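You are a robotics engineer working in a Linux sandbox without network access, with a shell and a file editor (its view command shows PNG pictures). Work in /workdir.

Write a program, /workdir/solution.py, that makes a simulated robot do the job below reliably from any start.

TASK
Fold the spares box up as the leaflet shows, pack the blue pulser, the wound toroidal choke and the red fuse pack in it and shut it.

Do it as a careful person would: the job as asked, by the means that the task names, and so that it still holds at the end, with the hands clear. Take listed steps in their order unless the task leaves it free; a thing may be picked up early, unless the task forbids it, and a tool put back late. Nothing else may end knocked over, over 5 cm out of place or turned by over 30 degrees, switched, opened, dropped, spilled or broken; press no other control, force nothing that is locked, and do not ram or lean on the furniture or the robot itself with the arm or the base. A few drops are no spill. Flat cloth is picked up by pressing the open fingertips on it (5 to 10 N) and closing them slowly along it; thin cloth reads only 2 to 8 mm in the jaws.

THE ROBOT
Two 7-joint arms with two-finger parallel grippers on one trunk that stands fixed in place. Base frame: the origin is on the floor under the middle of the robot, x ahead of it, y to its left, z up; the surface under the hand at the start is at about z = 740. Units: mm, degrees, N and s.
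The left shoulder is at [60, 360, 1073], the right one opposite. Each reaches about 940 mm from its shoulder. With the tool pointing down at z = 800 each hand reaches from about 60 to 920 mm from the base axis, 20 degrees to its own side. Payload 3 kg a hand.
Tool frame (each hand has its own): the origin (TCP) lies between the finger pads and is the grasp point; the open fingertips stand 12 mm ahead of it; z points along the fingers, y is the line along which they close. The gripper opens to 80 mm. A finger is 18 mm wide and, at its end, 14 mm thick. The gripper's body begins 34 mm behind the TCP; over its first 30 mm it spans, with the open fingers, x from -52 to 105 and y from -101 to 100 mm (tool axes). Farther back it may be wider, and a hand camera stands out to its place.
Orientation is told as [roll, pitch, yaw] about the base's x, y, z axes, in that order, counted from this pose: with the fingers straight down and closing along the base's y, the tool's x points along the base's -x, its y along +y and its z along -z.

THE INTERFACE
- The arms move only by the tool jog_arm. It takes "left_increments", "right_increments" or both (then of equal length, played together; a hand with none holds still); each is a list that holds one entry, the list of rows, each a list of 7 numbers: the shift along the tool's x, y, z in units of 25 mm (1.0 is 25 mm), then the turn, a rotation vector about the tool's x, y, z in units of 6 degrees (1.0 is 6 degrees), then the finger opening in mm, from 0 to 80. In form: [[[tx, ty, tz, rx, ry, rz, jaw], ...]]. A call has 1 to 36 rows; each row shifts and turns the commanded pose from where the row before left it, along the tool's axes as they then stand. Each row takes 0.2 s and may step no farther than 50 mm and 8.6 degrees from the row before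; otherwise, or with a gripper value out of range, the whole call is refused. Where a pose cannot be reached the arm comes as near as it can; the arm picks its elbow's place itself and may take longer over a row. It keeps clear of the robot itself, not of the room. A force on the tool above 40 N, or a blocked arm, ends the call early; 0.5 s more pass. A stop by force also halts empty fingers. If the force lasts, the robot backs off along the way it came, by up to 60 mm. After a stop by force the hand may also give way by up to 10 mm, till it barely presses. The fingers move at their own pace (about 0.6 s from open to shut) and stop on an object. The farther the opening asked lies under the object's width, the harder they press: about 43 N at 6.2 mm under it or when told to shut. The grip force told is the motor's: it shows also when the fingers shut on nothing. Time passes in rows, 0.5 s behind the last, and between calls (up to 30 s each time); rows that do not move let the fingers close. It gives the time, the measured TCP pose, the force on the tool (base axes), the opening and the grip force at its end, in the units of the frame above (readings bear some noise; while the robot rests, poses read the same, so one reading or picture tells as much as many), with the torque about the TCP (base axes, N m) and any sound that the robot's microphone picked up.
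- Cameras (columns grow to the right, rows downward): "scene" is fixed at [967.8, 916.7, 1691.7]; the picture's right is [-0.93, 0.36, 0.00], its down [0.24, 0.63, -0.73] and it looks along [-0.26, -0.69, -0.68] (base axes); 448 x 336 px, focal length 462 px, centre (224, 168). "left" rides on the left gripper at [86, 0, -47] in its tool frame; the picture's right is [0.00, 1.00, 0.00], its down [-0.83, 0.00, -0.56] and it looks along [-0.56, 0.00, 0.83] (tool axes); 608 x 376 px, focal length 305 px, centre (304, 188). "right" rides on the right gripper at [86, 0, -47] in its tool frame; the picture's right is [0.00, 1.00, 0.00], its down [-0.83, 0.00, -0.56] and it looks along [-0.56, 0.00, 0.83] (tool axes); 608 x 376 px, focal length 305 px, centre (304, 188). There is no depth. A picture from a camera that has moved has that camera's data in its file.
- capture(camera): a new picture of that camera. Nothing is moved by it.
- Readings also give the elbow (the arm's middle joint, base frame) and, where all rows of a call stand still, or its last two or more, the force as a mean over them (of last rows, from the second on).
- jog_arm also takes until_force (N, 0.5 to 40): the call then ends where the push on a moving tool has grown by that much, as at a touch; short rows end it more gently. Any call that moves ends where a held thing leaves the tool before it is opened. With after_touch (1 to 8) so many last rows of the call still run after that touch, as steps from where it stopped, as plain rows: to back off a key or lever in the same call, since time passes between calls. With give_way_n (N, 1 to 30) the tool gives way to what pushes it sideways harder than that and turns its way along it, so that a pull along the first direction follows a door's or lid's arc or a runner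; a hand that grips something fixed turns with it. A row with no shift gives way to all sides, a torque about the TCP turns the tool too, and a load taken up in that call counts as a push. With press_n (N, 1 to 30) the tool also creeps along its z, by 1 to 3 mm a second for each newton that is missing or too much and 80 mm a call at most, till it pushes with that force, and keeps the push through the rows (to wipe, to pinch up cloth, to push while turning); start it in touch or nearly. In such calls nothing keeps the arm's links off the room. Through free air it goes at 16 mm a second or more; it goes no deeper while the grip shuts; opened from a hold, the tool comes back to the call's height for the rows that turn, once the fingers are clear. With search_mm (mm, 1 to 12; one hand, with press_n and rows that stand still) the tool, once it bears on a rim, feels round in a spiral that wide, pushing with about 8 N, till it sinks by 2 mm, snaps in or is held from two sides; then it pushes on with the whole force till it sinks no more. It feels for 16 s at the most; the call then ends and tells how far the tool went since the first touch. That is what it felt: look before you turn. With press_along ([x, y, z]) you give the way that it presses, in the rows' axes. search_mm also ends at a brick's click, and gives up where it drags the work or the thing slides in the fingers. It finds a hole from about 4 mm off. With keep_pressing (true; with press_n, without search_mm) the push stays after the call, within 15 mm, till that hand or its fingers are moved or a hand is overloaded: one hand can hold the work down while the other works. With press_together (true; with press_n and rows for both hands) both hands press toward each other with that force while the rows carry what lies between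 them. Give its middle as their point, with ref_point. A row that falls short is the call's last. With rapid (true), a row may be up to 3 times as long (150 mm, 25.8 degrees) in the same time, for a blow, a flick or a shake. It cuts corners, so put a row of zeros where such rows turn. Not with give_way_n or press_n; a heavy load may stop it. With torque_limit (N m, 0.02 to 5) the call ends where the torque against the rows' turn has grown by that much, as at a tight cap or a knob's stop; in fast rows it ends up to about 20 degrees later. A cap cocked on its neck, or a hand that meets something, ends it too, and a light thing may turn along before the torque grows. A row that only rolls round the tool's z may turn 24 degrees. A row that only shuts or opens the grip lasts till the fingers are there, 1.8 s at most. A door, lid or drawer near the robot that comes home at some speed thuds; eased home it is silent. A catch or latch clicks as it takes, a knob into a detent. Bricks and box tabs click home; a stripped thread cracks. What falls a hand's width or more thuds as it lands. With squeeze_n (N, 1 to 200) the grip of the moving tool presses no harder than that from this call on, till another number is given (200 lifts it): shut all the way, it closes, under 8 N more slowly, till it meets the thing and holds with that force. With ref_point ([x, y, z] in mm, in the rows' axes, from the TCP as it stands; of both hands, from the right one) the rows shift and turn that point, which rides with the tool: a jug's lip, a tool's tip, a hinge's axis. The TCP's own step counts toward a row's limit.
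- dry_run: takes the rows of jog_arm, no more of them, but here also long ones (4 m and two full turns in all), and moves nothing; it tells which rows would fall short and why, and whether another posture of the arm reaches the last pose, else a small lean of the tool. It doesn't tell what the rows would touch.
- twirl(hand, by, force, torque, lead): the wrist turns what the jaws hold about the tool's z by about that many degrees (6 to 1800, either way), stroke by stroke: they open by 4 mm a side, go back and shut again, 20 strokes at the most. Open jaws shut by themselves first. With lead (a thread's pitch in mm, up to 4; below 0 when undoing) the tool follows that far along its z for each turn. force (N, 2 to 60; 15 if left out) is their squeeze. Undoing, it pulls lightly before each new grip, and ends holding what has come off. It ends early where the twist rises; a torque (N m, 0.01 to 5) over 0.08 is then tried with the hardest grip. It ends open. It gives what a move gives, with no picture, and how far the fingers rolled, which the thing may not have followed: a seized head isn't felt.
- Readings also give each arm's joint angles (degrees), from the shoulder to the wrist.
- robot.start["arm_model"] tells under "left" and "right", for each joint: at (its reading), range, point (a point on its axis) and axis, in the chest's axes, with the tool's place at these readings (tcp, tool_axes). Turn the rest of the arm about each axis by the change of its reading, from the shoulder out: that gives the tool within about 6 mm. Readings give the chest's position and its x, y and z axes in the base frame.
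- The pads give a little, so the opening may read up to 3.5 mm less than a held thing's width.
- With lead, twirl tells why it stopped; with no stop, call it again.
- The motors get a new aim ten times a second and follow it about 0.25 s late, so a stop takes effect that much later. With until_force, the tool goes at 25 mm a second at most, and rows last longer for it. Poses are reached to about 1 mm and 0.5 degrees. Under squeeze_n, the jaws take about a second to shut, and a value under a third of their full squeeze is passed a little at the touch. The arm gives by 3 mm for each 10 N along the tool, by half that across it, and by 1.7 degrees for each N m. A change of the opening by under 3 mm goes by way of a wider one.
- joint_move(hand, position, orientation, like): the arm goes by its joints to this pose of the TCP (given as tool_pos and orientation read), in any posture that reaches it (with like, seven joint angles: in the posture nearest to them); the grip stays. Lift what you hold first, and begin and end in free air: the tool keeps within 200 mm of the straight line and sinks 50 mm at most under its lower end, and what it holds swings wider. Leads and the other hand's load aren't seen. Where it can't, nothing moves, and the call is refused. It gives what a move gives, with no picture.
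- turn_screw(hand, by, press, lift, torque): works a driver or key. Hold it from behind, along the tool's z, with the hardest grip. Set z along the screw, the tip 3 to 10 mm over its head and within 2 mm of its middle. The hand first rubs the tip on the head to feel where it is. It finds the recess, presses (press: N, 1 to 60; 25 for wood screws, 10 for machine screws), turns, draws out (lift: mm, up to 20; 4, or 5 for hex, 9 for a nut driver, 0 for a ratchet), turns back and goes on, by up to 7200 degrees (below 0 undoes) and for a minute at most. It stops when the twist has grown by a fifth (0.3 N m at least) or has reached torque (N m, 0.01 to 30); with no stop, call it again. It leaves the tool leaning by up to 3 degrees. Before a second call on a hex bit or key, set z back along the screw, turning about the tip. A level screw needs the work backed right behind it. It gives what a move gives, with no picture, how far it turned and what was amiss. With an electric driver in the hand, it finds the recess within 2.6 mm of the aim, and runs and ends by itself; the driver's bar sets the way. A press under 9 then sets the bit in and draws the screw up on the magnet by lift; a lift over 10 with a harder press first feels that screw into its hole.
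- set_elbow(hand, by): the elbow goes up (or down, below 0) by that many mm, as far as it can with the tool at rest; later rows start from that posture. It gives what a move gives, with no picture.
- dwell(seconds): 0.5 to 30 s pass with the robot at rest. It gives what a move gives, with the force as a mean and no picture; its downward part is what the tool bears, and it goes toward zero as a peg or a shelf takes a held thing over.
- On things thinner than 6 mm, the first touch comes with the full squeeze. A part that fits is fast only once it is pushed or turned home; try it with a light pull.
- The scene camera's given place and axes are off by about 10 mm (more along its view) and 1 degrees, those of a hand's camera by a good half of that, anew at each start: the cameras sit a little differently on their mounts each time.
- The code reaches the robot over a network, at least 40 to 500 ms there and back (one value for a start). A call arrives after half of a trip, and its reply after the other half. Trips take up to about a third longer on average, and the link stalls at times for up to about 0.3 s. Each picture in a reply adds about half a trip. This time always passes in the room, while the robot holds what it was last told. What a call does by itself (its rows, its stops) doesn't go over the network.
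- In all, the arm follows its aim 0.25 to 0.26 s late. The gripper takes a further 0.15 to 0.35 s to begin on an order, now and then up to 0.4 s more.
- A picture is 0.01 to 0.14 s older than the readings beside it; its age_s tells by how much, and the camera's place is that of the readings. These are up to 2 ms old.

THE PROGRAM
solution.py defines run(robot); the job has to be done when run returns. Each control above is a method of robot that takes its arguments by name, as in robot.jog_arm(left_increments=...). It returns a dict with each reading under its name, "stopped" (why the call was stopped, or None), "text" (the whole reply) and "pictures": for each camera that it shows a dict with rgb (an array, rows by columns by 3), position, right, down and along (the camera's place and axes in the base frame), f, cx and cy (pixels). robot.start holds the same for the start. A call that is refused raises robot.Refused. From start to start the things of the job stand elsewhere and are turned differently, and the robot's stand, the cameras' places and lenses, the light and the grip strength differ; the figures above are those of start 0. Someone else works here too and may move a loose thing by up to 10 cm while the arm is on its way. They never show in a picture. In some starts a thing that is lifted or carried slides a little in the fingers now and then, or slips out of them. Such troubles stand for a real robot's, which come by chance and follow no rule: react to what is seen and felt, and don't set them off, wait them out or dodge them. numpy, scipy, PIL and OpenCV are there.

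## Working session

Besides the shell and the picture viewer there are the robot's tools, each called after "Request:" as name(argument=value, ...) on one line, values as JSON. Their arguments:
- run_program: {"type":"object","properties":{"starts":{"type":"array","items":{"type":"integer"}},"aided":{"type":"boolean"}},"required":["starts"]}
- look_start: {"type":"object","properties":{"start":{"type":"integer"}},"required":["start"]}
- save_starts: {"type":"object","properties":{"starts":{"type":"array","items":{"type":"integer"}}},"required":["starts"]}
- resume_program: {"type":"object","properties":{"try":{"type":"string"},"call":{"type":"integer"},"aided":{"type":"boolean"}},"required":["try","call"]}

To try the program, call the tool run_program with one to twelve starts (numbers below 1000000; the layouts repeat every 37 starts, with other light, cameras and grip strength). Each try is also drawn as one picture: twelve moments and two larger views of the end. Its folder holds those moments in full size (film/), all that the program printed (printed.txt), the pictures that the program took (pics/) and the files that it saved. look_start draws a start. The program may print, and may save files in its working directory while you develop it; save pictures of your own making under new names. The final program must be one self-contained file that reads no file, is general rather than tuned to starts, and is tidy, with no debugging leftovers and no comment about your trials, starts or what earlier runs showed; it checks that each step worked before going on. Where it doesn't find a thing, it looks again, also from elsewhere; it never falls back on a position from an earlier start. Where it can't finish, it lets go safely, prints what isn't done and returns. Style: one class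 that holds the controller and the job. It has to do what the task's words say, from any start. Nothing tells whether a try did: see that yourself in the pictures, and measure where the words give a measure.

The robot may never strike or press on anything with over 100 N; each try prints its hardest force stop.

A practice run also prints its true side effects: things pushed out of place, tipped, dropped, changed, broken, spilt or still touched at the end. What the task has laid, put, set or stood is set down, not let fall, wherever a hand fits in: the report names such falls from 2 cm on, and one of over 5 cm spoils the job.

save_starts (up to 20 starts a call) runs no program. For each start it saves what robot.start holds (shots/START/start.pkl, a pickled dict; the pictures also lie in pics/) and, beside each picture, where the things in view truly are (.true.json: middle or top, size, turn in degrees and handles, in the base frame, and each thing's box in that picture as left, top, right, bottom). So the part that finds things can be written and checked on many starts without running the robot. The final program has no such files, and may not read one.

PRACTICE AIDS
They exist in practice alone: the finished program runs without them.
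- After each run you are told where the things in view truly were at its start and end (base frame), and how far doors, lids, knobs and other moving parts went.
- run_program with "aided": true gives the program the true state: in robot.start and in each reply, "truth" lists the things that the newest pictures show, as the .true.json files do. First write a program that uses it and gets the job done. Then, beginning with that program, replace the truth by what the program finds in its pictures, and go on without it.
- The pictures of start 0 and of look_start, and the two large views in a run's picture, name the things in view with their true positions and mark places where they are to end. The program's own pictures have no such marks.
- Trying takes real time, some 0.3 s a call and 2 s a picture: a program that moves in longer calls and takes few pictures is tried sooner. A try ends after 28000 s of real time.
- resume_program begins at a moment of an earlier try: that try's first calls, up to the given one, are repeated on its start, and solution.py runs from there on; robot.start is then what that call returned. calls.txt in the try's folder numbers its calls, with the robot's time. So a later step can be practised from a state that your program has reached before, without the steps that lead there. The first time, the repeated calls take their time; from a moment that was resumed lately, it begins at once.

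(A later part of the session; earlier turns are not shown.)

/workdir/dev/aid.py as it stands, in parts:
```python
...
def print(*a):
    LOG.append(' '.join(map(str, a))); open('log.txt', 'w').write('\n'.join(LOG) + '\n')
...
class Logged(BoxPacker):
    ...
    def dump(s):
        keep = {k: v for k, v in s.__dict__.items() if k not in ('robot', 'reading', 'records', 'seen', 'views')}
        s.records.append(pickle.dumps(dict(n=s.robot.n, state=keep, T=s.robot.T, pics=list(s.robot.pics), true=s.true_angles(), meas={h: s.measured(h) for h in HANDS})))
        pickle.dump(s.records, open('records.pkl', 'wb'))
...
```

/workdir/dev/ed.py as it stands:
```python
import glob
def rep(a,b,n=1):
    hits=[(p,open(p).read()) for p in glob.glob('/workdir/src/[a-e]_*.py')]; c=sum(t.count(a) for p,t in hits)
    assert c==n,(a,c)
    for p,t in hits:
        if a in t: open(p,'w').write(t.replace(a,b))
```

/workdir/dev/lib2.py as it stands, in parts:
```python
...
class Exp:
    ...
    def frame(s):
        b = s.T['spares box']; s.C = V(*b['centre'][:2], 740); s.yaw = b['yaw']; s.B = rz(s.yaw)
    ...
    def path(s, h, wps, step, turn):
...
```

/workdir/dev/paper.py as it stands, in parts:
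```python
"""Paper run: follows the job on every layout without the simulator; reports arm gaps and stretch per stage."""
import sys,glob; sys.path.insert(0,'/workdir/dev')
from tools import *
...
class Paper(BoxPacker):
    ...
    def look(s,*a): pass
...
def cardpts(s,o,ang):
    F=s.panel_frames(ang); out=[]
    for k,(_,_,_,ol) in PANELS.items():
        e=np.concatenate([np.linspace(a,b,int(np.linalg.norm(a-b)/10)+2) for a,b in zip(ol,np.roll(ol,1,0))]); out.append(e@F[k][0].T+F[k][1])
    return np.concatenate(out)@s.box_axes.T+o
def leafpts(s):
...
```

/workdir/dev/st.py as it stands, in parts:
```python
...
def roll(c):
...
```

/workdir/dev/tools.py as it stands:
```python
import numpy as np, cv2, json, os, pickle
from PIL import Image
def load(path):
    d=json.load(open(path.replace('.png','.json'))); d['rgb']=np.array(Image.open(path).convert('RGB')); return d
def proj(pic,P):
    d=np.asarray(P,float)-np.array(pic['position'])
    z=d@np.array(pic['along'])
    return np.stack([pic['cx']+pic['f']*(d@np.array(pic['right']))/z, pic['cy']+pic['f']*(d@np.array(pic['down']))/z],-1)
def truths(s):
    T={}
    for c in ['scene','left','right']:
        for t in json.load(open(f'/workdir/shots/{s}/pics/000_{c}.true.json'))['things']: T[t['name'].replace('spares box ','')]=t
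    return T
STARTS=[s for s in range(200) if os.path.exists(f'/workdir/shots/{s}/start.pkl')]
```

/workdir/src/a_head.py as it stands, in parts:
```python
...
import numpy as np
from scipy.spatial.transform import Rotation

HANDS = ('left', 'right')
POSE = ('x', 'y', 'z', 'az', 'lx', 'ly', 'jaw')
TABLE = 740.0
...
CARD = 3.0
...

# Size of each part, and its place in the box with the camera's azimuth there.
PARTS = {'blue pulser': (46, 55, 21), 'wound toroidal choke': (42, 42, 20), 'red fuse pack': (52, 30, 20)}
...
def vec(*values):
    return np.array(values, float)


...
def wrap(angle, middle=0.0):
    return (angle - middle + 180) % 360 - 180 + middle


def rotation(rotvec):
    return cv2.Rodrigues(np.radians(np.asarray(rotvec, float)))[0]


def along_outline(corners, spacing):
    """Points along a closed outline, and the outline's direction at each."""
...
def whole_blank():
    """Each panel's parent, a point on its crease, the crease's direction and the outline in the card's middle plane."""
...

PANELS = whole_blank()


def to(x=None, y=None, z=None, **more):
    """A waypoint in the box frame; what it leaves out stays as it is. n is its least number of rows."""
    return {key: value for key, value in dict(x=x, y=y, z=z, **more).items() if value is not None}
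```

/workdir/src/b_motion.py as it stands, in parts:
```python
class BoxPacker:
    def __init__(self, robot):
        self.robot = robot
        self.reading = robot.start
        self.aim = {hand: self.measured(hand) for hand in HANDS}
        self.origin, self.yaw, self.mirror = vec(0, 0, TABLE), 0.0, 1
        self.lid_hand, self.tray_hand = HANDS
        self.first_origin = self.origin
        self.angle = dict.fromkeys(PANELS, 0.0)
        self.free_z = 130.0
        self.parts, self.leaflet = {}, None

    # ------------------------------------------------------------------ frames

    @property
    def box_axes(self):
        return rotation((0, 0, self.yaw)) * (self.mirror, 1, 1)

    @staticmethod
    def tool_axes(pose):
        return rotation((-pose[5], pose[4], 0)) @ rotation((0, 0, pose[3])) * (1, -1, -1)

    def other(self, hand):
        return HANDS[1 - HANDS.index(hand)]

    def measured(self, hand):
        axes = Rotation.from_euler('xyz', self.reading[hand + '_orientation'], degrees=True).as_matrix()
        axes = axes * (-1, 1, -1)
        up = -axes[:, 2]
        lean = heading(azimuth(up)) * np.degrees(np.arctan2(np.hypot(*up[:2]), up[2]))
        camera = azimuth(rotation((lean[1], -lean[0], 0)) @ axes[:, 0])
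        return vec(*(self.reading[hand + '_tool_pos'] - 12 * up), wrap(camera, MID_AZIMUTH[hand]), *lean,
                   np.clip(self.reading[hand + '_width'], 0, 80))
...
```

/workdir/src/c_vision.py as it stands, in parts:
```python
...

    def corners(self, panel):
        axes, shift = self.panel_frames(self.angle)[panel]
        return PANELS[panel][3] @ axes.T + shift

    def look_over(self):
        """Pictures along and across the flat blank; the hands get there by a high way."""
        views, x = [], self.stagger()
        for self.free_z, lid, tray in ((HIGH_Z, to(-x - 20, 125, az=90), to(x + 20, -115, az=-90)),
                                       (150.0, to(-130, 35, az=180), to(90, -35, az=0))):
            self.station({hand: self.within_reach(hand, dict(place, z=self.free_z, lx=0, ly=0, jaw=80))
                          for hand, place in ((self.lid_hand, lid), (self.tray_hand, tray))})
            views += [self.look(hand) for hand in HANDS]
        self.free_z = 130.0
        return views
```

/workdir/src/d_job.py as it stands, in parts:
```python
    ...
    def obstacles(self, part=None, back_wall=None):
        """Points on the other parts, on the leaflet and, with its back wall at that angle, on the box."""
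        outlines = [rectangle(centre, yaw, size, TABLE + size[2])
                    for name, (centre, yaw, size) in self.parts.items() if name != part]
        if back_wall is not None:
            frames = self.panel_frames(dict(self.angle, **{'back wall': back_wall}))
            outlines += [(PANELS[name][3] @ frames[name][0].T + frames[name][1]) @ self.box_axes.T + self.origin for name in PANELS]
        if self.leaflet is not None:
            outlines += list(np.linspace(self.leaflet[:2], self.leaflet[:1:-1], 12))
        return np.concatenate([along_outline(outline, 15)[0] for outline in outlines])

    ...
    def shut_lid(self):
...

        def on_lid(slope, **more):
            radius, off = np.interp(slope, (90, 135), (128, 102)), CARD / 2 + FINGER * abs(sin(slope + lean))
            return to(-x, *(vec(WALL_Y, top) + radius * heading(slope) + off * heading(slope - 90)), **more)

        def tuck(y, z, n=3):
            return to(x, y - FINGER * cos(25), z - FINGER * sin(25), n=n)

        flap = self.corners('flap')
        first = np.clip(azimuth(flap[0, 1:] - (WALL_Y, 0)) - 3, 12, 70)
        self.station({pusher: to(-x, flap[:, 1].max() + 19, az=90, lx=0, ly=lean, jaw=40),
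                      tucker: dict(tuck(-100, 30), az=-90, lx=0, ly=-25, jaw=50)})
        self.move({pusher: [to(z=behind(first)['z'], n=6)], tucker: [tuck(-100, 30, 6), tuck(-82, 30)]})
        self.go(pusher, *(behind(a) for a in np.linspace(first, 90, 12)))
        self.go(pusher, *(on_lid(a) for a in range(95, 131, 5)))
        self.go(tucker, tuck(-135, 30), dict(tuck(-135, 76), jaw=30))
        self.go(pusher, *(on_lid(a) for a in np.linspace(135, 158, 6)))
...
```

```bash
cd /workdir && cat runs/072_start15/pics/003_left.json | tr -d ' \n'; echo; python - <<'E'
import sys; sys.path.insert(0,'/workdir/dev')
from ed import rep
rep('''    def look_over(self):''','''    def look(self, camera):
        return prepared(camera, self.robot.capture(camera=camera)['pictures'][camera])

    def camera(self, view):
        """A view's eye, axes and focal length, with the corrections found for its camera."""
        fix = self.camera_fix[view['camera']]
        return view['position'] + view['axes'] @ fix[:3], view['axes'] @ rotation(fix[3:6]), view['f'] * (1 + fix[6] / 100)

    def project(self, view, points):
        eye, axes, focal = self.camera(view)
        seen = (points - eye) @ axes
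        return focal * seen[..., :2] / np.maximum(seen[..., 2:], 1) + (view['cx'], view['cy'])

    def rays(self, view, pixels):
        eye, axes, focal = self.camera(view)
        return eye, (pixels - (view['cx'], view['cy'])) / focal @ axes[:, :2].T + axes[:, 2]

    def cast(self, frames, eye, rays):
        """How far each ray goes till it meets the box, and what it meets: BACKDROP, INNER_FACE or OUTER_FACE."""
        depth, face = np.full(len(rays), np.inf), np.full(len(rays), BACKDROP)
        for name, (axes, shift) in frames.items():
            corners = PANELS[name][3] @ axes.T + shift - eye
            walls = np.cross(corners, np.roll(corners, 1, 0))
            inside = np.flatnonzero((walls * np.sign(walls[0] @ corners[1]) @ rays.T > 0).all(0))
            height = corners[0] @ axes[:, 2]
            distance = height / (rays[inside] @ axes[:, 2])
            nearer = distance < depth[inside]
            depth[inside[nearer]], face[inside[nearer]] = distance[nearer], INNER_FACE if height < 0 else OUTER_FACE
        return depth, face

    def look_over(self):''')
rep('''    @staticmethod
    def panel_frames(angles):
        """For each panel, the rotation and shift that take it from the flat blank to its place in the box frame."""
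        frames = {None: (np.eye(3), np.zeros(3))}
        for name, (parent, point, axis, _) in PANELS.items():
            turn, (axes, shift) = rotation(axis * angles[name]), frames[parent]
''','''    def panel_frames(self, angles):
        """For each panel, the axes and shift that take it from the flat blank to its place in the base frame."""
        frames = {}
        for name, (parent, point, axis, _) in PANELS.items():
            turn, (axes, shift) = rotation(axis * angles[name]), frames[parent] if parent else (self.box_axes, self.origin)
''')
rep('''    def corners(self, panel):
        axes, shift = self.panel_frames(self.angle)[panel]
        return PANELS[panel][3] @ axes.T + shift
''','''    def outlines(self, angles):
        return {name: PANELS[name][3] @ axes.T + shift for name, (axes, shift) in self.panel_frames(angles).items()}
''')
rep("""            frames = self.panel_frames(dict(self.angle, **{'back wall': back_wall}))
            outlines += [(PANELS[name][3] @ frames[name][0].T + frames[name][1]) @ self.box_axes.T + self.origin for name in PANELS]
""","""            outlines += self.outlines(dict(self.angle, **{'back wall': back_wall})).values()
""")
rep("flap = self.corners('flap')","flap = (self.outlines(self.angle)['flap'] - self.origin) @ self.box_axes")
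rep("        self.parts, self.leaflet = {}, None\n","        self.parts, self.leaflet = {}, None\n        self.camera_fix = {camera: np.zeros(7) for camera in CAMERAS}  # shift, turn, per cent of focal length\n")
rep("POSE = (","CAMERAS = (*HANDS, 'scene')\nBACKDROP, INNER_FACE, OUTER_FACE = range(3)\nPOSE = (")
rep('''def to(x=None''','''def prepared(camera, picture):
    axes = np.column_stack([picture[key] for key in ('right', 'down', 'along')])
    return dict(picture, camera=camera, axes=axes, position=vec(*picture['position']))


def to(x=None''')
p='/workdir/dev/paper.py'; t=open(p).read()
t=t.replace("return np.concatenate(out)@s.box_axes.T+o","return np.concatenate(out)-s.origin+o"); open(p,'w').write(t)
E
cat > dev/vis.py <<'E'
"""Offline vision bench."""
import sys,glob,time; sys.path.insert(0,'/workdir/dev')
from tools import *
exec(''.join(open(f).read() for f in sorted(glob.glob('/workdir/src/[a-d]_*.py'))))
np.set_printoptions(precision=1,suppress=True,linewidth=200)
SHORT = {'floor':'_','left side': 'LS', 'right side': 'RS', 'left front ear': 'LF', 'right front ear': 'RF', 'left back ear': 'LB', 'right back ear': 'RB', 'front wall': 'FW', 'wall top': 'WT', 'inner wall': 'IW', 'back wall': 'BW', 'lid': 'LID', 'left wing': 'LW', 'right wing': 'RW', 'flap': 'FL'}
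def moments(run):
    """[(record, {camera: picture})] for each group of captures."""
    d=glob.glob(f'/workdir/runs/{run}')[0]; R=[pickle.loads(r) for r in pickle.load(open(d+'/records.pkl','rb'))]
    fs=sorted(glob.glob(d+'/pics/*.png')); st={f.split('_')[-1][:-4]:load(f) for f in fs if '/000_' in f}; fs=[f for f in fs if '/000_' not in f]
    G=[]; last=-9
    for (n,c),f in zip(R[-1]['pics'],fs):
        if n!=last+1: G.append([n,{}])
        G[-1][0]=n; G[-1][1][c]=load(f); last=n
    return [(R[0],st)]+[(next(r for r in R if r['n']>=n),p) for n,p in G]
def blank(n=0):
    class Rb: start=pickle.load(open(f'/workdir/shots/{n}/start.pkl','rb'))
    return BoxPacker(Rb)
def set_true(s,r):
    b=r['T']['spares box']; s.origin=vec(*b['centre'][:2],740); s.yaw=b['yaw']; s.mirror=r['state']['mirror']; s.angle=dict.fromkeys(PANELS,0.); s.angle.update(r['true'])
def draw(s,v,extra=()):
    im=v['rgb'].copy(); F=s.panel_frames(s.angle); eye=s.camera(v)[0]
    P=np.concatenate([along_outline(o,3)[0] for o in s.outlines(s.angle).values()]); P=P[s.cast(F,eye,P-eye)[0]>.99]
    for o in extra: P=np.r_[P,along_outline(o,4)[0]]
    for x,y in s.project(v,P).round().astype(int):
        if 0<=x<im.shape[1] and 0<=y<im.shape[0]: im[y,x]=(0,255,0)
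    return im
def sheet(ims,cols=3,sc=1):
    W=np.zeros((376*((len(ims)+cols-1)//cols),608*cols,3),'u1')
    for i,m in enumerate(ims): W[376*(i//cols):376*(i//cols)+m.shape[0],608*(i%cols):608*(i%cols)+m.shape[1]]=m
    Image.fromarray(cv2.resize(W,None,fx=sc,fy=sc,interpolation=cv2.INTER_AREA)).save('/workdir/pics/a.png')
E
cat > /tmp/c.py <<'E'
import sys; sys.path.insert(0,'/workdir/dev')
from vis import *
np.set_printoptions(precision=2)
for run in ('072_start15','072_start19','072_start27','072_start32','068_start29'):
    s=blank(); S={}
    for r,P in moments(run):
        set_true(s,r); F=s.panel_frames(s.angle)
        for c,p in P.items():
            v=prepared(c,p); h,w=p['rgb'].shape[:2]; px=np.stack(np.meshgrid(np.arange(2,w,4),np.arange(2,290,4)),-1)
            face=s.cast(F,*s.rays(v,px.reshape(-1,2)))[1].reshape(px.shape[:2]); L=np.log(cv2.GaussianBlur(p['rgb'].astype('f4'),(0,0),1)+6)[px[...,1],px[...,0]]
            for k in range(3):
                m=cv2.erode((face==k).astype('u1'),np.ones((9,9)))>0; l=L[m]; S.setdefault((c,k),[]).append(np.c_[l[:,0]-l[:,2],l[:,1]-(l[:,0]+l[:,2])/2,l[:,1]])
    for c in CAMERAS:
        print(run[-2:],c[0],*[str(np.percentile(x,[5,50,95] if k else [10,30,70],axis=0).T[:2 if k<2 else 3].ravel()).replace(' 0.',' .').replace('  ',' ') for k in range(3) for x in [np.concatenate(S[c,k])] if len(x)])
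E
python /tmp/c.py
```

```text
{"position":[399.7,103.7,1058.0],"right":[0.3407,0.9401,0.0007],"down":[0.7763,-0.2817,0.5639],"along":[0.5304,-0.1916,-0.8258],"f":305.1,"cx":304.0,"cy":188.0,"age_s":0.04}
15 l [-0.06 -0.05 .09 .02 .02 .04] [0.46 .55 .69 .07 .1 .11] [0.01 .02 .19 .02 .03 .05 4.41 5.07 5.46]
15 r [-0.03 -0.03 .02 .02 .02 .03] [0.27 .56 .81 .04 .09 .11] [0.03 .1 .67 .02 .04 .08 3.99 4.93 5.46]
15 s [-0.07 -0.03 .05 .01 .02 .03] [0.42 .51 .55 .08 .1 .11] [-0.  -0.  .  .02 .02 .02 5.14 5.24 5.25]
19 l [-0.03 -0.02 .12 .  .01 .03] [0.5 .6 .74 .07 .09 .11] [0.04 .18 .29 .02 .04 .05 4.35 4.74 5.13]
19 r [-0.07 -0.05 .  .  .01 .02] [0.39 .59 .73 .04 .08 .1 ] [0.  .07 .54 .01 .03 .06 4.02 4.93 5.12]
19 s [-0.  .02 .08 .  .01 .03] [-0.29 .46 .69 -0.07 .06 .1 ]
27 l [-0.06 -0.04 .1  .  .02 .03] [0.44 .54 .65 .06 .09 .1 ] [0.01 .03 .15 .01 .02 .03 4.65 5.07 5.27]
27 r [-0.08 -0.07 -0.05 .02 .02 .03] [0.33 .53 .79 .05 .09 .11] [-0.01 .08 .17 .02 .05 .06 4.55 4.84 5.31]
27 s [-0.15 -0.14 -0.06 .02 .03 .04] [0.28 .44 .55 .07 .1 .12] [-0.08 -0.08 -0.06 .03 .03 .04 4.94 5.13 5.2 ]
32 l [-0.02 -0.01 .07 .01 .01 .03] [0.47 .65 .73 .06 .08 .1 ] [0.06 .14 .18 .02 .03 .04 4.54 4.9 5.03]
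32 r [-0.02 -0.01 .06 .02 .03 .04] [0.48 .65 .78 .08 .1 .12] [0.11 .17 .23 .05 .06 .06 4.65 4.89 5.03]
32 s [0.02 .06 .12 .  .02 .03] [0.49 .62 .73 .07 .09 .11]
29 l [0.01 .04 .15 .01 .02 .03] [0.55 .67 .75 .06 .09 .1 ]
29 r [0.02 .04 .12 .01 .02 .03] [0.56 .7 .79 .06 .09 .11]
29 s [-0.05 -0.02 .05 .02 .03 .04] [0.5 .58 .66 .09 .11 .13]
```

```bash
cd /workdir && cat > /tmp/c.py <<'E'
import sys; sys.path.insert(0,'/workdir/dev')
from vis import *
s=blank(); ims=[]; M=moments('072_start15')
for i in (1,2,11,12,13,14,16,17,18,19,20,21,22,23,27):
    r,P=M[i]; set_true(s,r)
    for c,p in P.items():
        if c!='scene' or i==27: ims.append(draw(s,prepared(c,p))); cv2.putText(ims[-1],f'{i}{c[0]}',(3,20),0,.7,(255,0,255),2)
sheet(ims,4,.72)
E
python /tmp/c.py
```

```text
(no output)
```

View /workdir/pics/a.png

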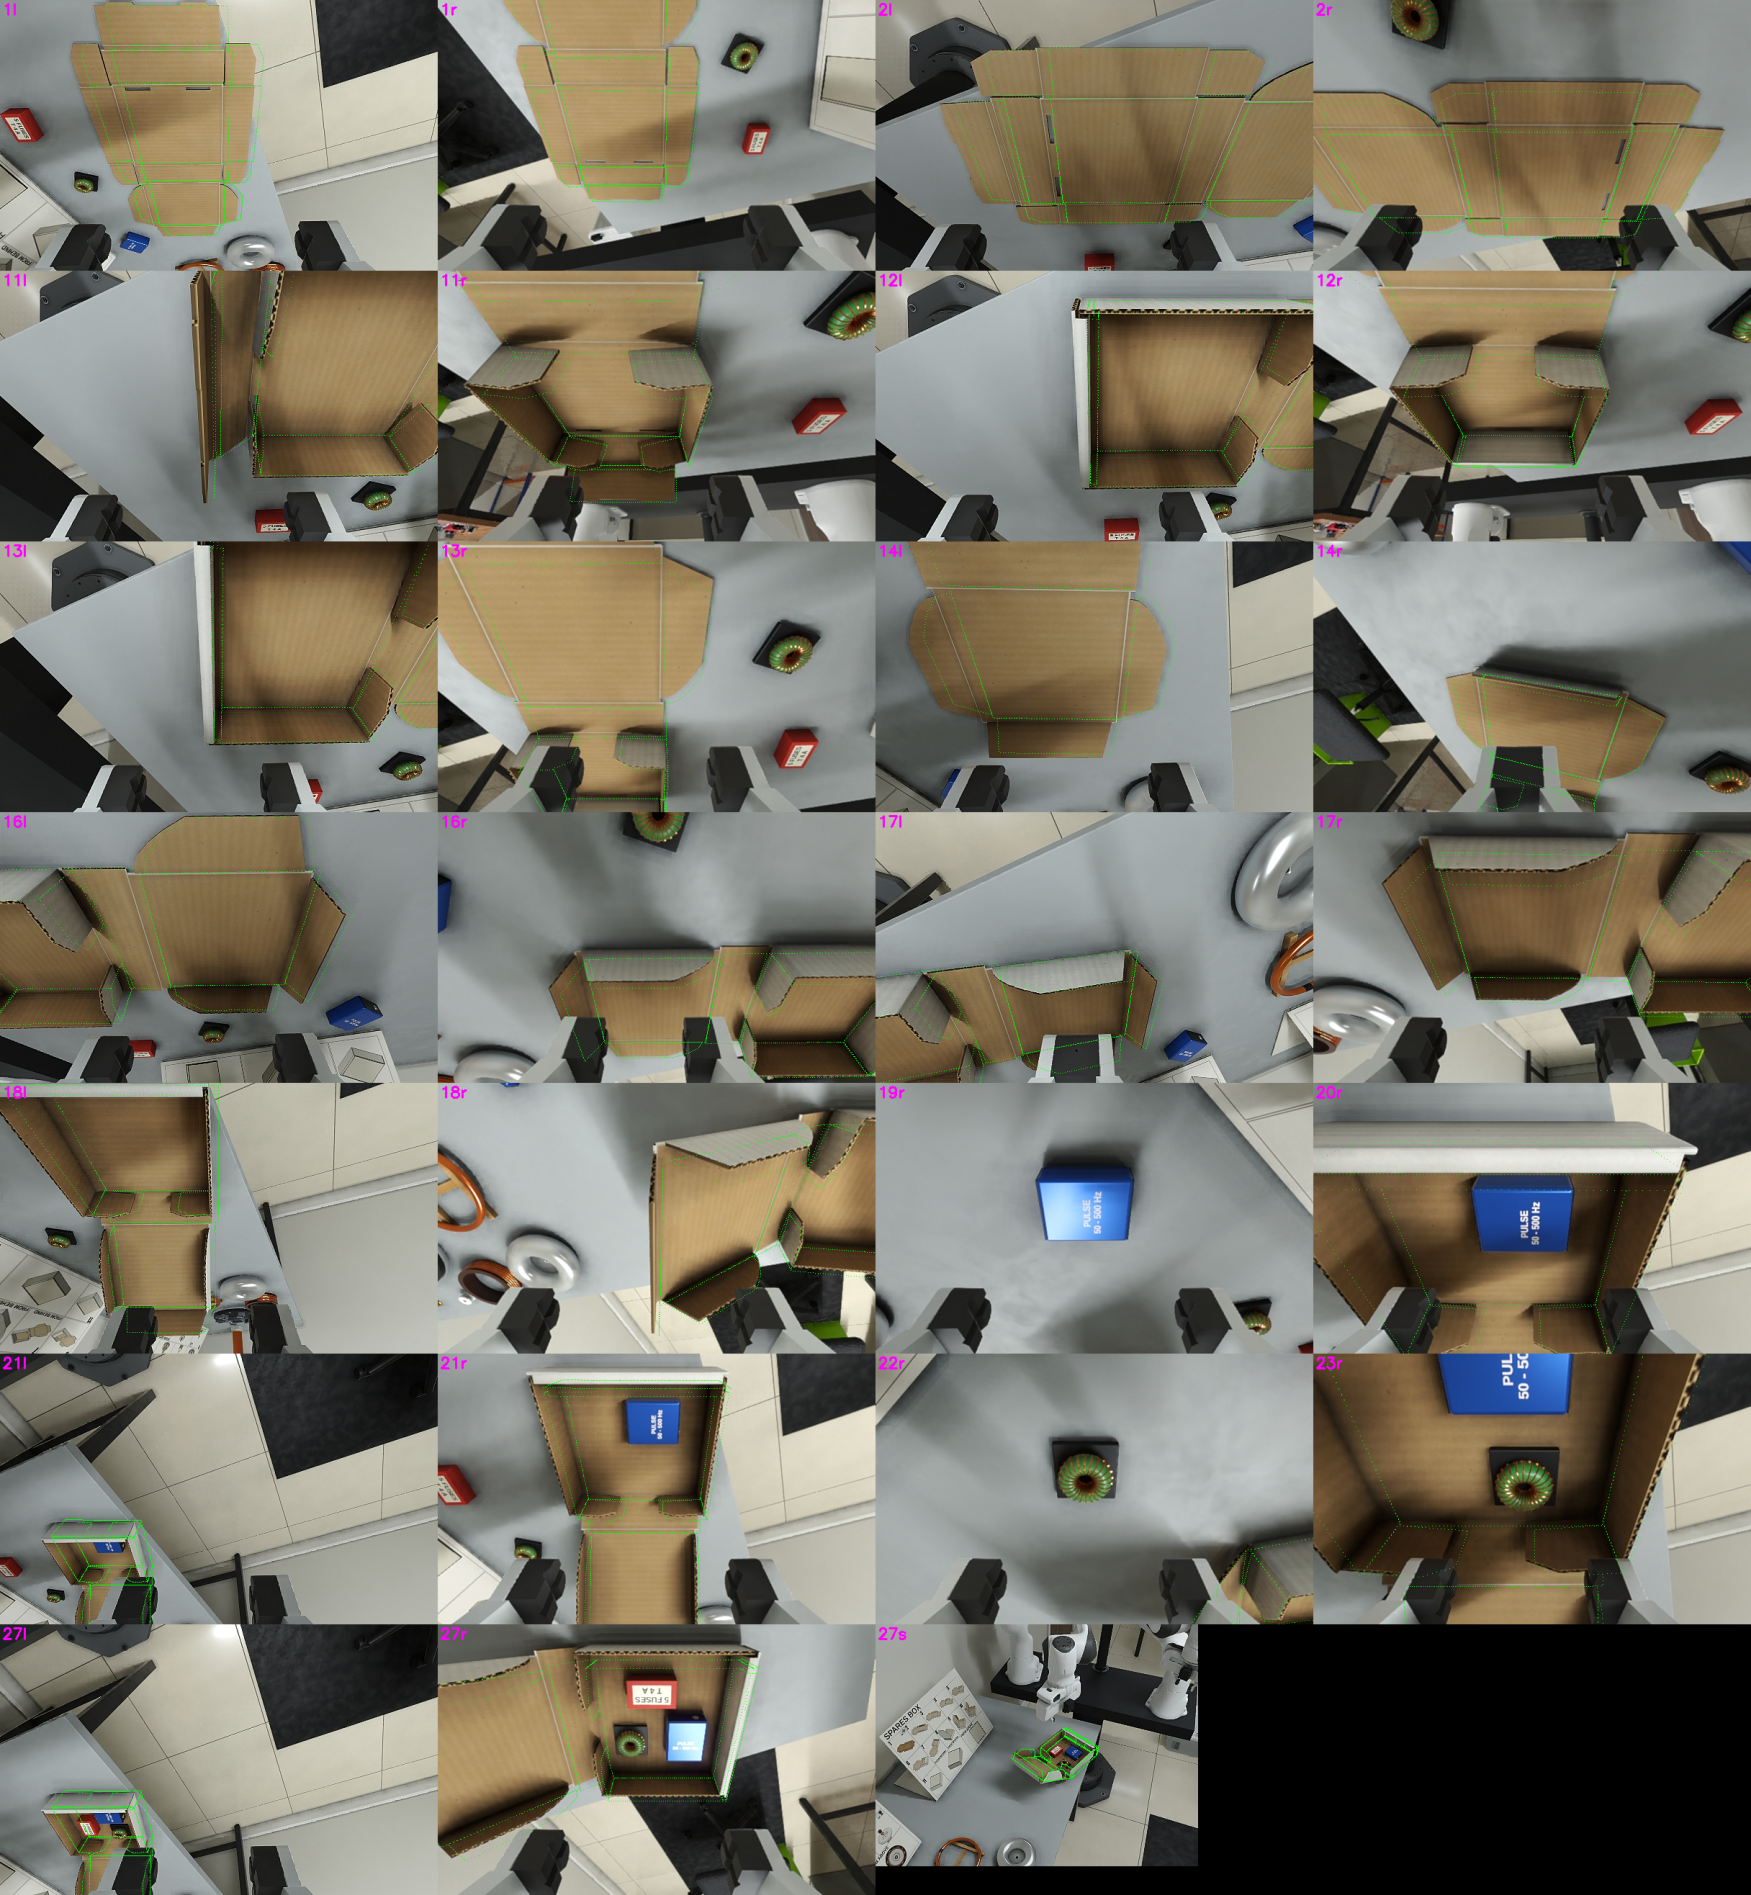

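```bash
cd /workdir && python - <<'E'
import sys; sys.path.insert(0,'/workdir/dev')
from ed import rep
rep('''    axes = np.column_stack([picture[key] for key in ('right', 'down', 'along')])
    return dict(picture, camera=camera, axes=axes, position=vec(*picture['position']))
''','''    """A picture, cut off above the fingers, with the colour maps that the fits use."""
    rgb = picture['rgb'][:FINGER_ROW if camera in HANDS else None]
    red, green, blue = np.moveaxis(np.log(cv2.GaussianBlur(rgb.astype(np.float32), (0, 0), .9) + 6), 2, 0)
    warmth, tint = red - blue, green - (red + blue) / 2
    greyish = (abs(warmth) < .3) & (abs(tint) < .1)
    if greyish.any():
        warmth, tint = warmth - np.percentile(warmth[greyish], 25), tint - np.median(tint[greyish])
    brown = ramp(warmth, .25, .42) * ramp(tint, -.08, -.02) * ramp(tint, .28, .2)
    step = 9 if camera in HANDS else 5
    grid = np.mgrid[4:rgb.shape[1]:step, 4:rgb.shape[0]:step].reshape(2, -1).T
    return dict(picture, camera=camera, position=vec(*picture['position']),
                axes=np.column_stack([picture[key] for key in ('right', 'down', 'along')]),
                light=green, warmth=warmth, tint=tint, grid=grid, brown=cv2.blur(brown, (5, 5))[grid[:, 1], grid[:, 0]])
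''')
rep('''def rotation(rotvec):''','''def ramp(value, nought, one):
    return np.clip((value - nought) / (one - nought), 0, 1)


def sample(image, pixels):
    return cv2.remap(image.astype(np.float32, copy=False), pixels.astype(np.float32), None, cv2.INTER_LINEAR,
                     borderMode=cv2.BORDER_REPLICATE)


def rotation(rotvec):''')
rep("POSE = (","FINGER_ROW = 284  # the fingers fill a hand's picture from here down\nCAMERA_SPREAD = (5, 5, 5, .7, .7, .7, 2.5)\nPOSE = (")
rep("from scipy.spatial","from scipy.optimize import differential_evolution\nfrom scipy.spatial")
rep('''    def look_over(self):''','''    def estimate(self):
        return np.concatenate([self.origin[:2], [self.yaw, *self.angle.values()], *self.camera_fix.values()])

    def assume(self, estimate):
        self.origin, self.yaw = vec(*estimate[:2], TABLE), estimate[2]
        self.angle = dict(zip(PANELS, estimate[3:]))
        self.camera_fix = dict(zip(CAMERAS, estimate[3 + len(PANELS):].reshape(len(CAMERAS), -1)))

    def mismatch(self, views):
        """In how many grid points the pictures and the estimate differ about where the card's brown side shows."""
        frames = self.panel_frames(self.angle)
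        return sum(abs((self.cast(frames, *self.rays(view, view['grid']))[1] == INNER_FACE) - view['brown']).sum()
                   for view in views)

    def search(self, views, shift, turn, ranges, effort=20):
        """Seeks the box within this shift and turn of its last place, with these panels anywhere in their ranges."""
        start = self.estimate()
        free = [0, 1, 2] + [3 + list(PANELS).index(panel) for panel in ranges]
        bounds = np.array([(value - span, value + span) for value, span in zip(start, (shift, shift, turn))] + [*ranges.values()])

        def cost(values):
            estimate = start.copy()
            estimate[free] = values
            self.assume(estimate)
            return self.mismatch(views) + 8 * np.sum(abs(values - start[free]) / np.ptp(bounds, axis=1))

        return cost(lowest(cost, bounds, start[free], effort))

    def edge_points(self):
        return np.concatenate([EDGE_SAMPLES[name] @ axes.T + shift for name, (axes, shift) in self.panel_frames(self.angle).items()])

    def edge_offsets(self, view, points, blur):
        """For pairs of points along edges: the normal in the picture, the way to the edge seen there, and its weight."""
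        pixels = self.project(view, points)
        normals = (pixels[:, 1] - pixels[:, 0])[:, ::-1] * (1, -1)
        normals /= np.linalg.norm(normals, axis=1, keepdims=True) + 1e-9
        steps = np.arange(-2.5 * blur - 1, 2.5 * blur + 1.1, .5)
        lines = pixels[:, :1] + steps[:, None] * normals[:, None]
        light, warmth = (np.gradient(sample(view[key], lines), .5, axis=1) for key in ('light', 'warmth'))
        contrast = np.hypot(light, 1.5 * warmth)
        peaks = (contrast[:, 1:-1] > contrast[:, :-2]) & (contrast[:, 1:-1] >= contrast[:, 2:])
        weights = peaks * ramp(contrast[:, 1:-1], .012, .1) * np.exp(-.5 * (steps[1:-1] / blur) ** 2)
        total = weights.sum(1)
        return normals, weights @ steps[1:-1] / (total + 1e-9), total / (total + .15)

    def in_sight(self, view, points, margin=3):
        pixels, eye = self.project(view, points), self.camera(view)[0]
        framed = ((pixels > margin) & (pixels < vec(*view['light'].shape[::-1]) - margin)).all(1)
        return framed & (self.cast(self.panel_frames(self.angle), eye, points - eye)[0] > .999)

    def refine(self, views, spread, blurs):
        """Draws the box's edges onto those in the pictures. Returns the share of them that each picture bears out."""
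        start, free = self.estimate(), np.flatnonzero(spread)
        for blur in blurs:
            estimate, points = self.estimate(), self.edge_points()
            shown = [self.in_sight(view, points[:, 0]) for view in views]
            found = [self.edge_offsets(view, points, blur) for view in views]

            def across(trial):
                self.assume(trial)
                moved = self.edge_points()[:, 0]
                return np.concatenate([(self.project(view, moved) * edges[0]).sum(1) for view, edges in zip(views, found)])

            slopes = (np.array([across(estimate + .1 * nudge) for nudge in np.eye(len(start))[free]]) - across(estimate)) / .1
            offsets, weights = (np.concatenate([edges[i] for edges in found]) for i in (1, 2))
            weighted = slopes * weights * np.concatenate(shown) / (2 * blur) ** 2
            stiffness = spread[free] ** -2.
            estimate[free] += np.linalg.solve(weighted @ slopes.T + np.diag(stiffness),
                                              weighted @ offsets + stiffness * (start - estimate)[free])
            self.assume(estimate)
        return [edges[2][seen].mean() for edges, seen in zip(found, shown) if seen.sum() > 40]

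    def find_blank(self, views):
        """Seeks the flat blank all over the table."""
        found = []
        for self.yaw in (0, 90, 180, 270):
            self.origin = vec(580, 0, TABLE)
            found.append((self.search(views, 280, 55, {}, 12), self.yaw, self.origin))
        _, self.yaw, self.origin = min(found, key=lambda option: option[0])

    def calibrate(self, views):
        spread = np.r_[30, 30, 5, np.zeros(len(PANELS)), np.outer((1, 1, 2), CAMERA_SPREAD).ravel()]
        return self.refine(views, spread, (14, 12, 10, 8, 8, 6, 6, 4, 4, 3, 3, 2, 2, 1.5, 1.5))

    def fit_box(self, views, panels, shift=10, turn=4):
        self.search(views, shift, turn, {panel: RANGES[panel.split(' ', panel.startswith(HANDS))[-1]] for panel in panels})
        loose = [0 if name == 'floor' else 12 if name in panels else 5 if abs(angle) > 8 else .5 for name, angle in self.angle.items()]
        return self.refine(views, np.r_[5, 5, 2, loose, np.zeros(7 * len(CAMERAS))], (7, 5, 5, 4, 3, 3, 2, 2, 1.5))

    def look_over(self):''')
rep("PANELS = whole_blank()\n",'''def edge_samples(outline):
    """Pairs of close points along the edges of both faces."""
    points, directions = along_outline(outline, 7)
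    pairs = np.stack([points, points + directions], 1)
    return np.concatenate([pairs + (0, 0, side * CARD / 2) for side in (-1, 1)])


PANELS = whole_blank()
EDGE_SAMPLES = {name: edge_samples(panel[3]) for name, panel in PANELS.items()}


def lowest(cost, bounds, guess, effort):
    guess = np.clip(guess, bounds[:, 0] + 1e-6, bounds[:, 1] - 1e-6)
    return differential_evolution(cost, bounds, x0=guess, popsize=7, maxiter=effort, tol=0, polish=False, seed=0).x
''')
rep("# Size of each part,","""# The angles at which a panel may come to rest.
RANGES = {'side': (0, 115), 'front ear': (-45, 115), 'back ear': (-45, 115), 'wing': (0, 125), 'flap': (0, 110),
          'front wall': (0, 93), 'wall top': (0, 95), 'inner wall': (0, 125), 'back wall': (0, 92), 'lid': (-5, 94)}

# Size of each part,""")
E
cat > dev/v1.py <<'E'
import sys; sys.path.insert(0,'/workdir/dev')
from vis import *
for run in sys.argv[1:]:
    s=blank(); M=moments(run); V=[[prepared(c,p) for c,p in P.items()] for r,P in M[:3]]; t=time.time()
    b=M[0][0]['T']['spares box']; err=lambda:vec(*(s.origin-b['centre'])[:2],wrap(s.yaw-b['yaw']))
    s.find_blank(V[0]); e0=err(); t1=time.time(); s.calibrate(V[0]); e1=err(); q=s.calibrate(V[0]+V[1]+V[2])
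    print(run,e0,e1,err(),(np.array(q)*100).astype(int),f'{t1-t:.1f}s {time.time()-t1:.1f}s',*s.camera_fix.values())
    pickle.dump(s.estimate(),open(f'/tmp/cal_{run}.pkl','wb'))
E
export OMP_NUM_THREADS=1; python dev/v1.py 072_start15 072_start19 072_start27 072_start32 068_start29 068_start1 | sed 's/  */ /g'
```

```text
072_start15 [-1.9 -2.1 -2. ] [-3.2 -6.5 -0.3] [ 0.2 0.1 -0.2] [88 86 86 86 82 88 87] 3.7s 1.6s [ 5.8 -1.4 5.3 -0.1 0.8 0.7 -0.6] [ 4.6 7.7 13.4 -0.1 -0. 0.1 -0.9] [ 5.3 -2.7 -0.6 0. 0.4 -0.2 0.3]
072_start19 [ 4.8 -9.4 -0.1] [-5.2 -1.6 -0.5] [-0.2 -0.6 -0.2] [88 87 84 86 87 89 87] 3.5s 1.5s [ 2.7 -2.5 9.3 0.4 0.4 -0.2 -0.9] [-2.1 6.1 6.9 -0.9 0.2 0.2 -0.7] [-4.7 -9.7 5.8 -2.2 0.7 -0.5 0. ]
072_start27 [-3.4 -9.1 3.7] [-3.1 0.3 -0.7] [-0.5 0.8 -0.6] [83 83 86 81 83 85 86] 3.3s 1.6s [ 4.2 -0.4 -5.1 -0.3 -0.1 -0.2 -0.1] [-4.4 -3.4 -0.5 -0.5 -0.1 0. 0.9] [ 7. 11.1 -2. -0.2 0.6 0.8 -1.3]
072_start32 [ 2.1 -1.2 1.1] [-0.6 -0.8 0.2] [-0.1 -0.6 -0.4] [88 87 85 84 84 87 88] 3.5s 1.5s [ 2.7 6.1 1.3 -0.1 -0.2 0.4 -0.4] [-2.1 -4.4 -9.9 -0.4 -0.3 0. -0.6] [-6.3 2. 2.7 0. 0.5 0.9 -1.2]
068_start29 [ 3.5 5.8 -0.5] [-1. 2.3 0.3] [-0.3 -0. 0.4] [88 88 87 86 88 89 89] 3.6s 1.5s [ 0.4 1.3 6. 0.2 0.2 -0. -0. ] [-1.9 -0.5 9.4 0. -0.6 -0.4 -0.1] [ 1.5 -6.5 2. 1. 0.3 0.7 -0.7]
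068_start1 [ 1.3 -6.7 0.8] [-0. -0.9 -0. ] [-0.5 -0.6 -0.2] [89 84 83 87 81 88 85] 3.4s 1.5s [-1.3 1.6 7.2 0.1 0.5 0.4 -1.3] [-1.1 2.1 -0.1 0.5 0.1 0.4 -0.9] [-1.2 -2.3 -2.2 -0.4 0. -1.1 2.2]
```

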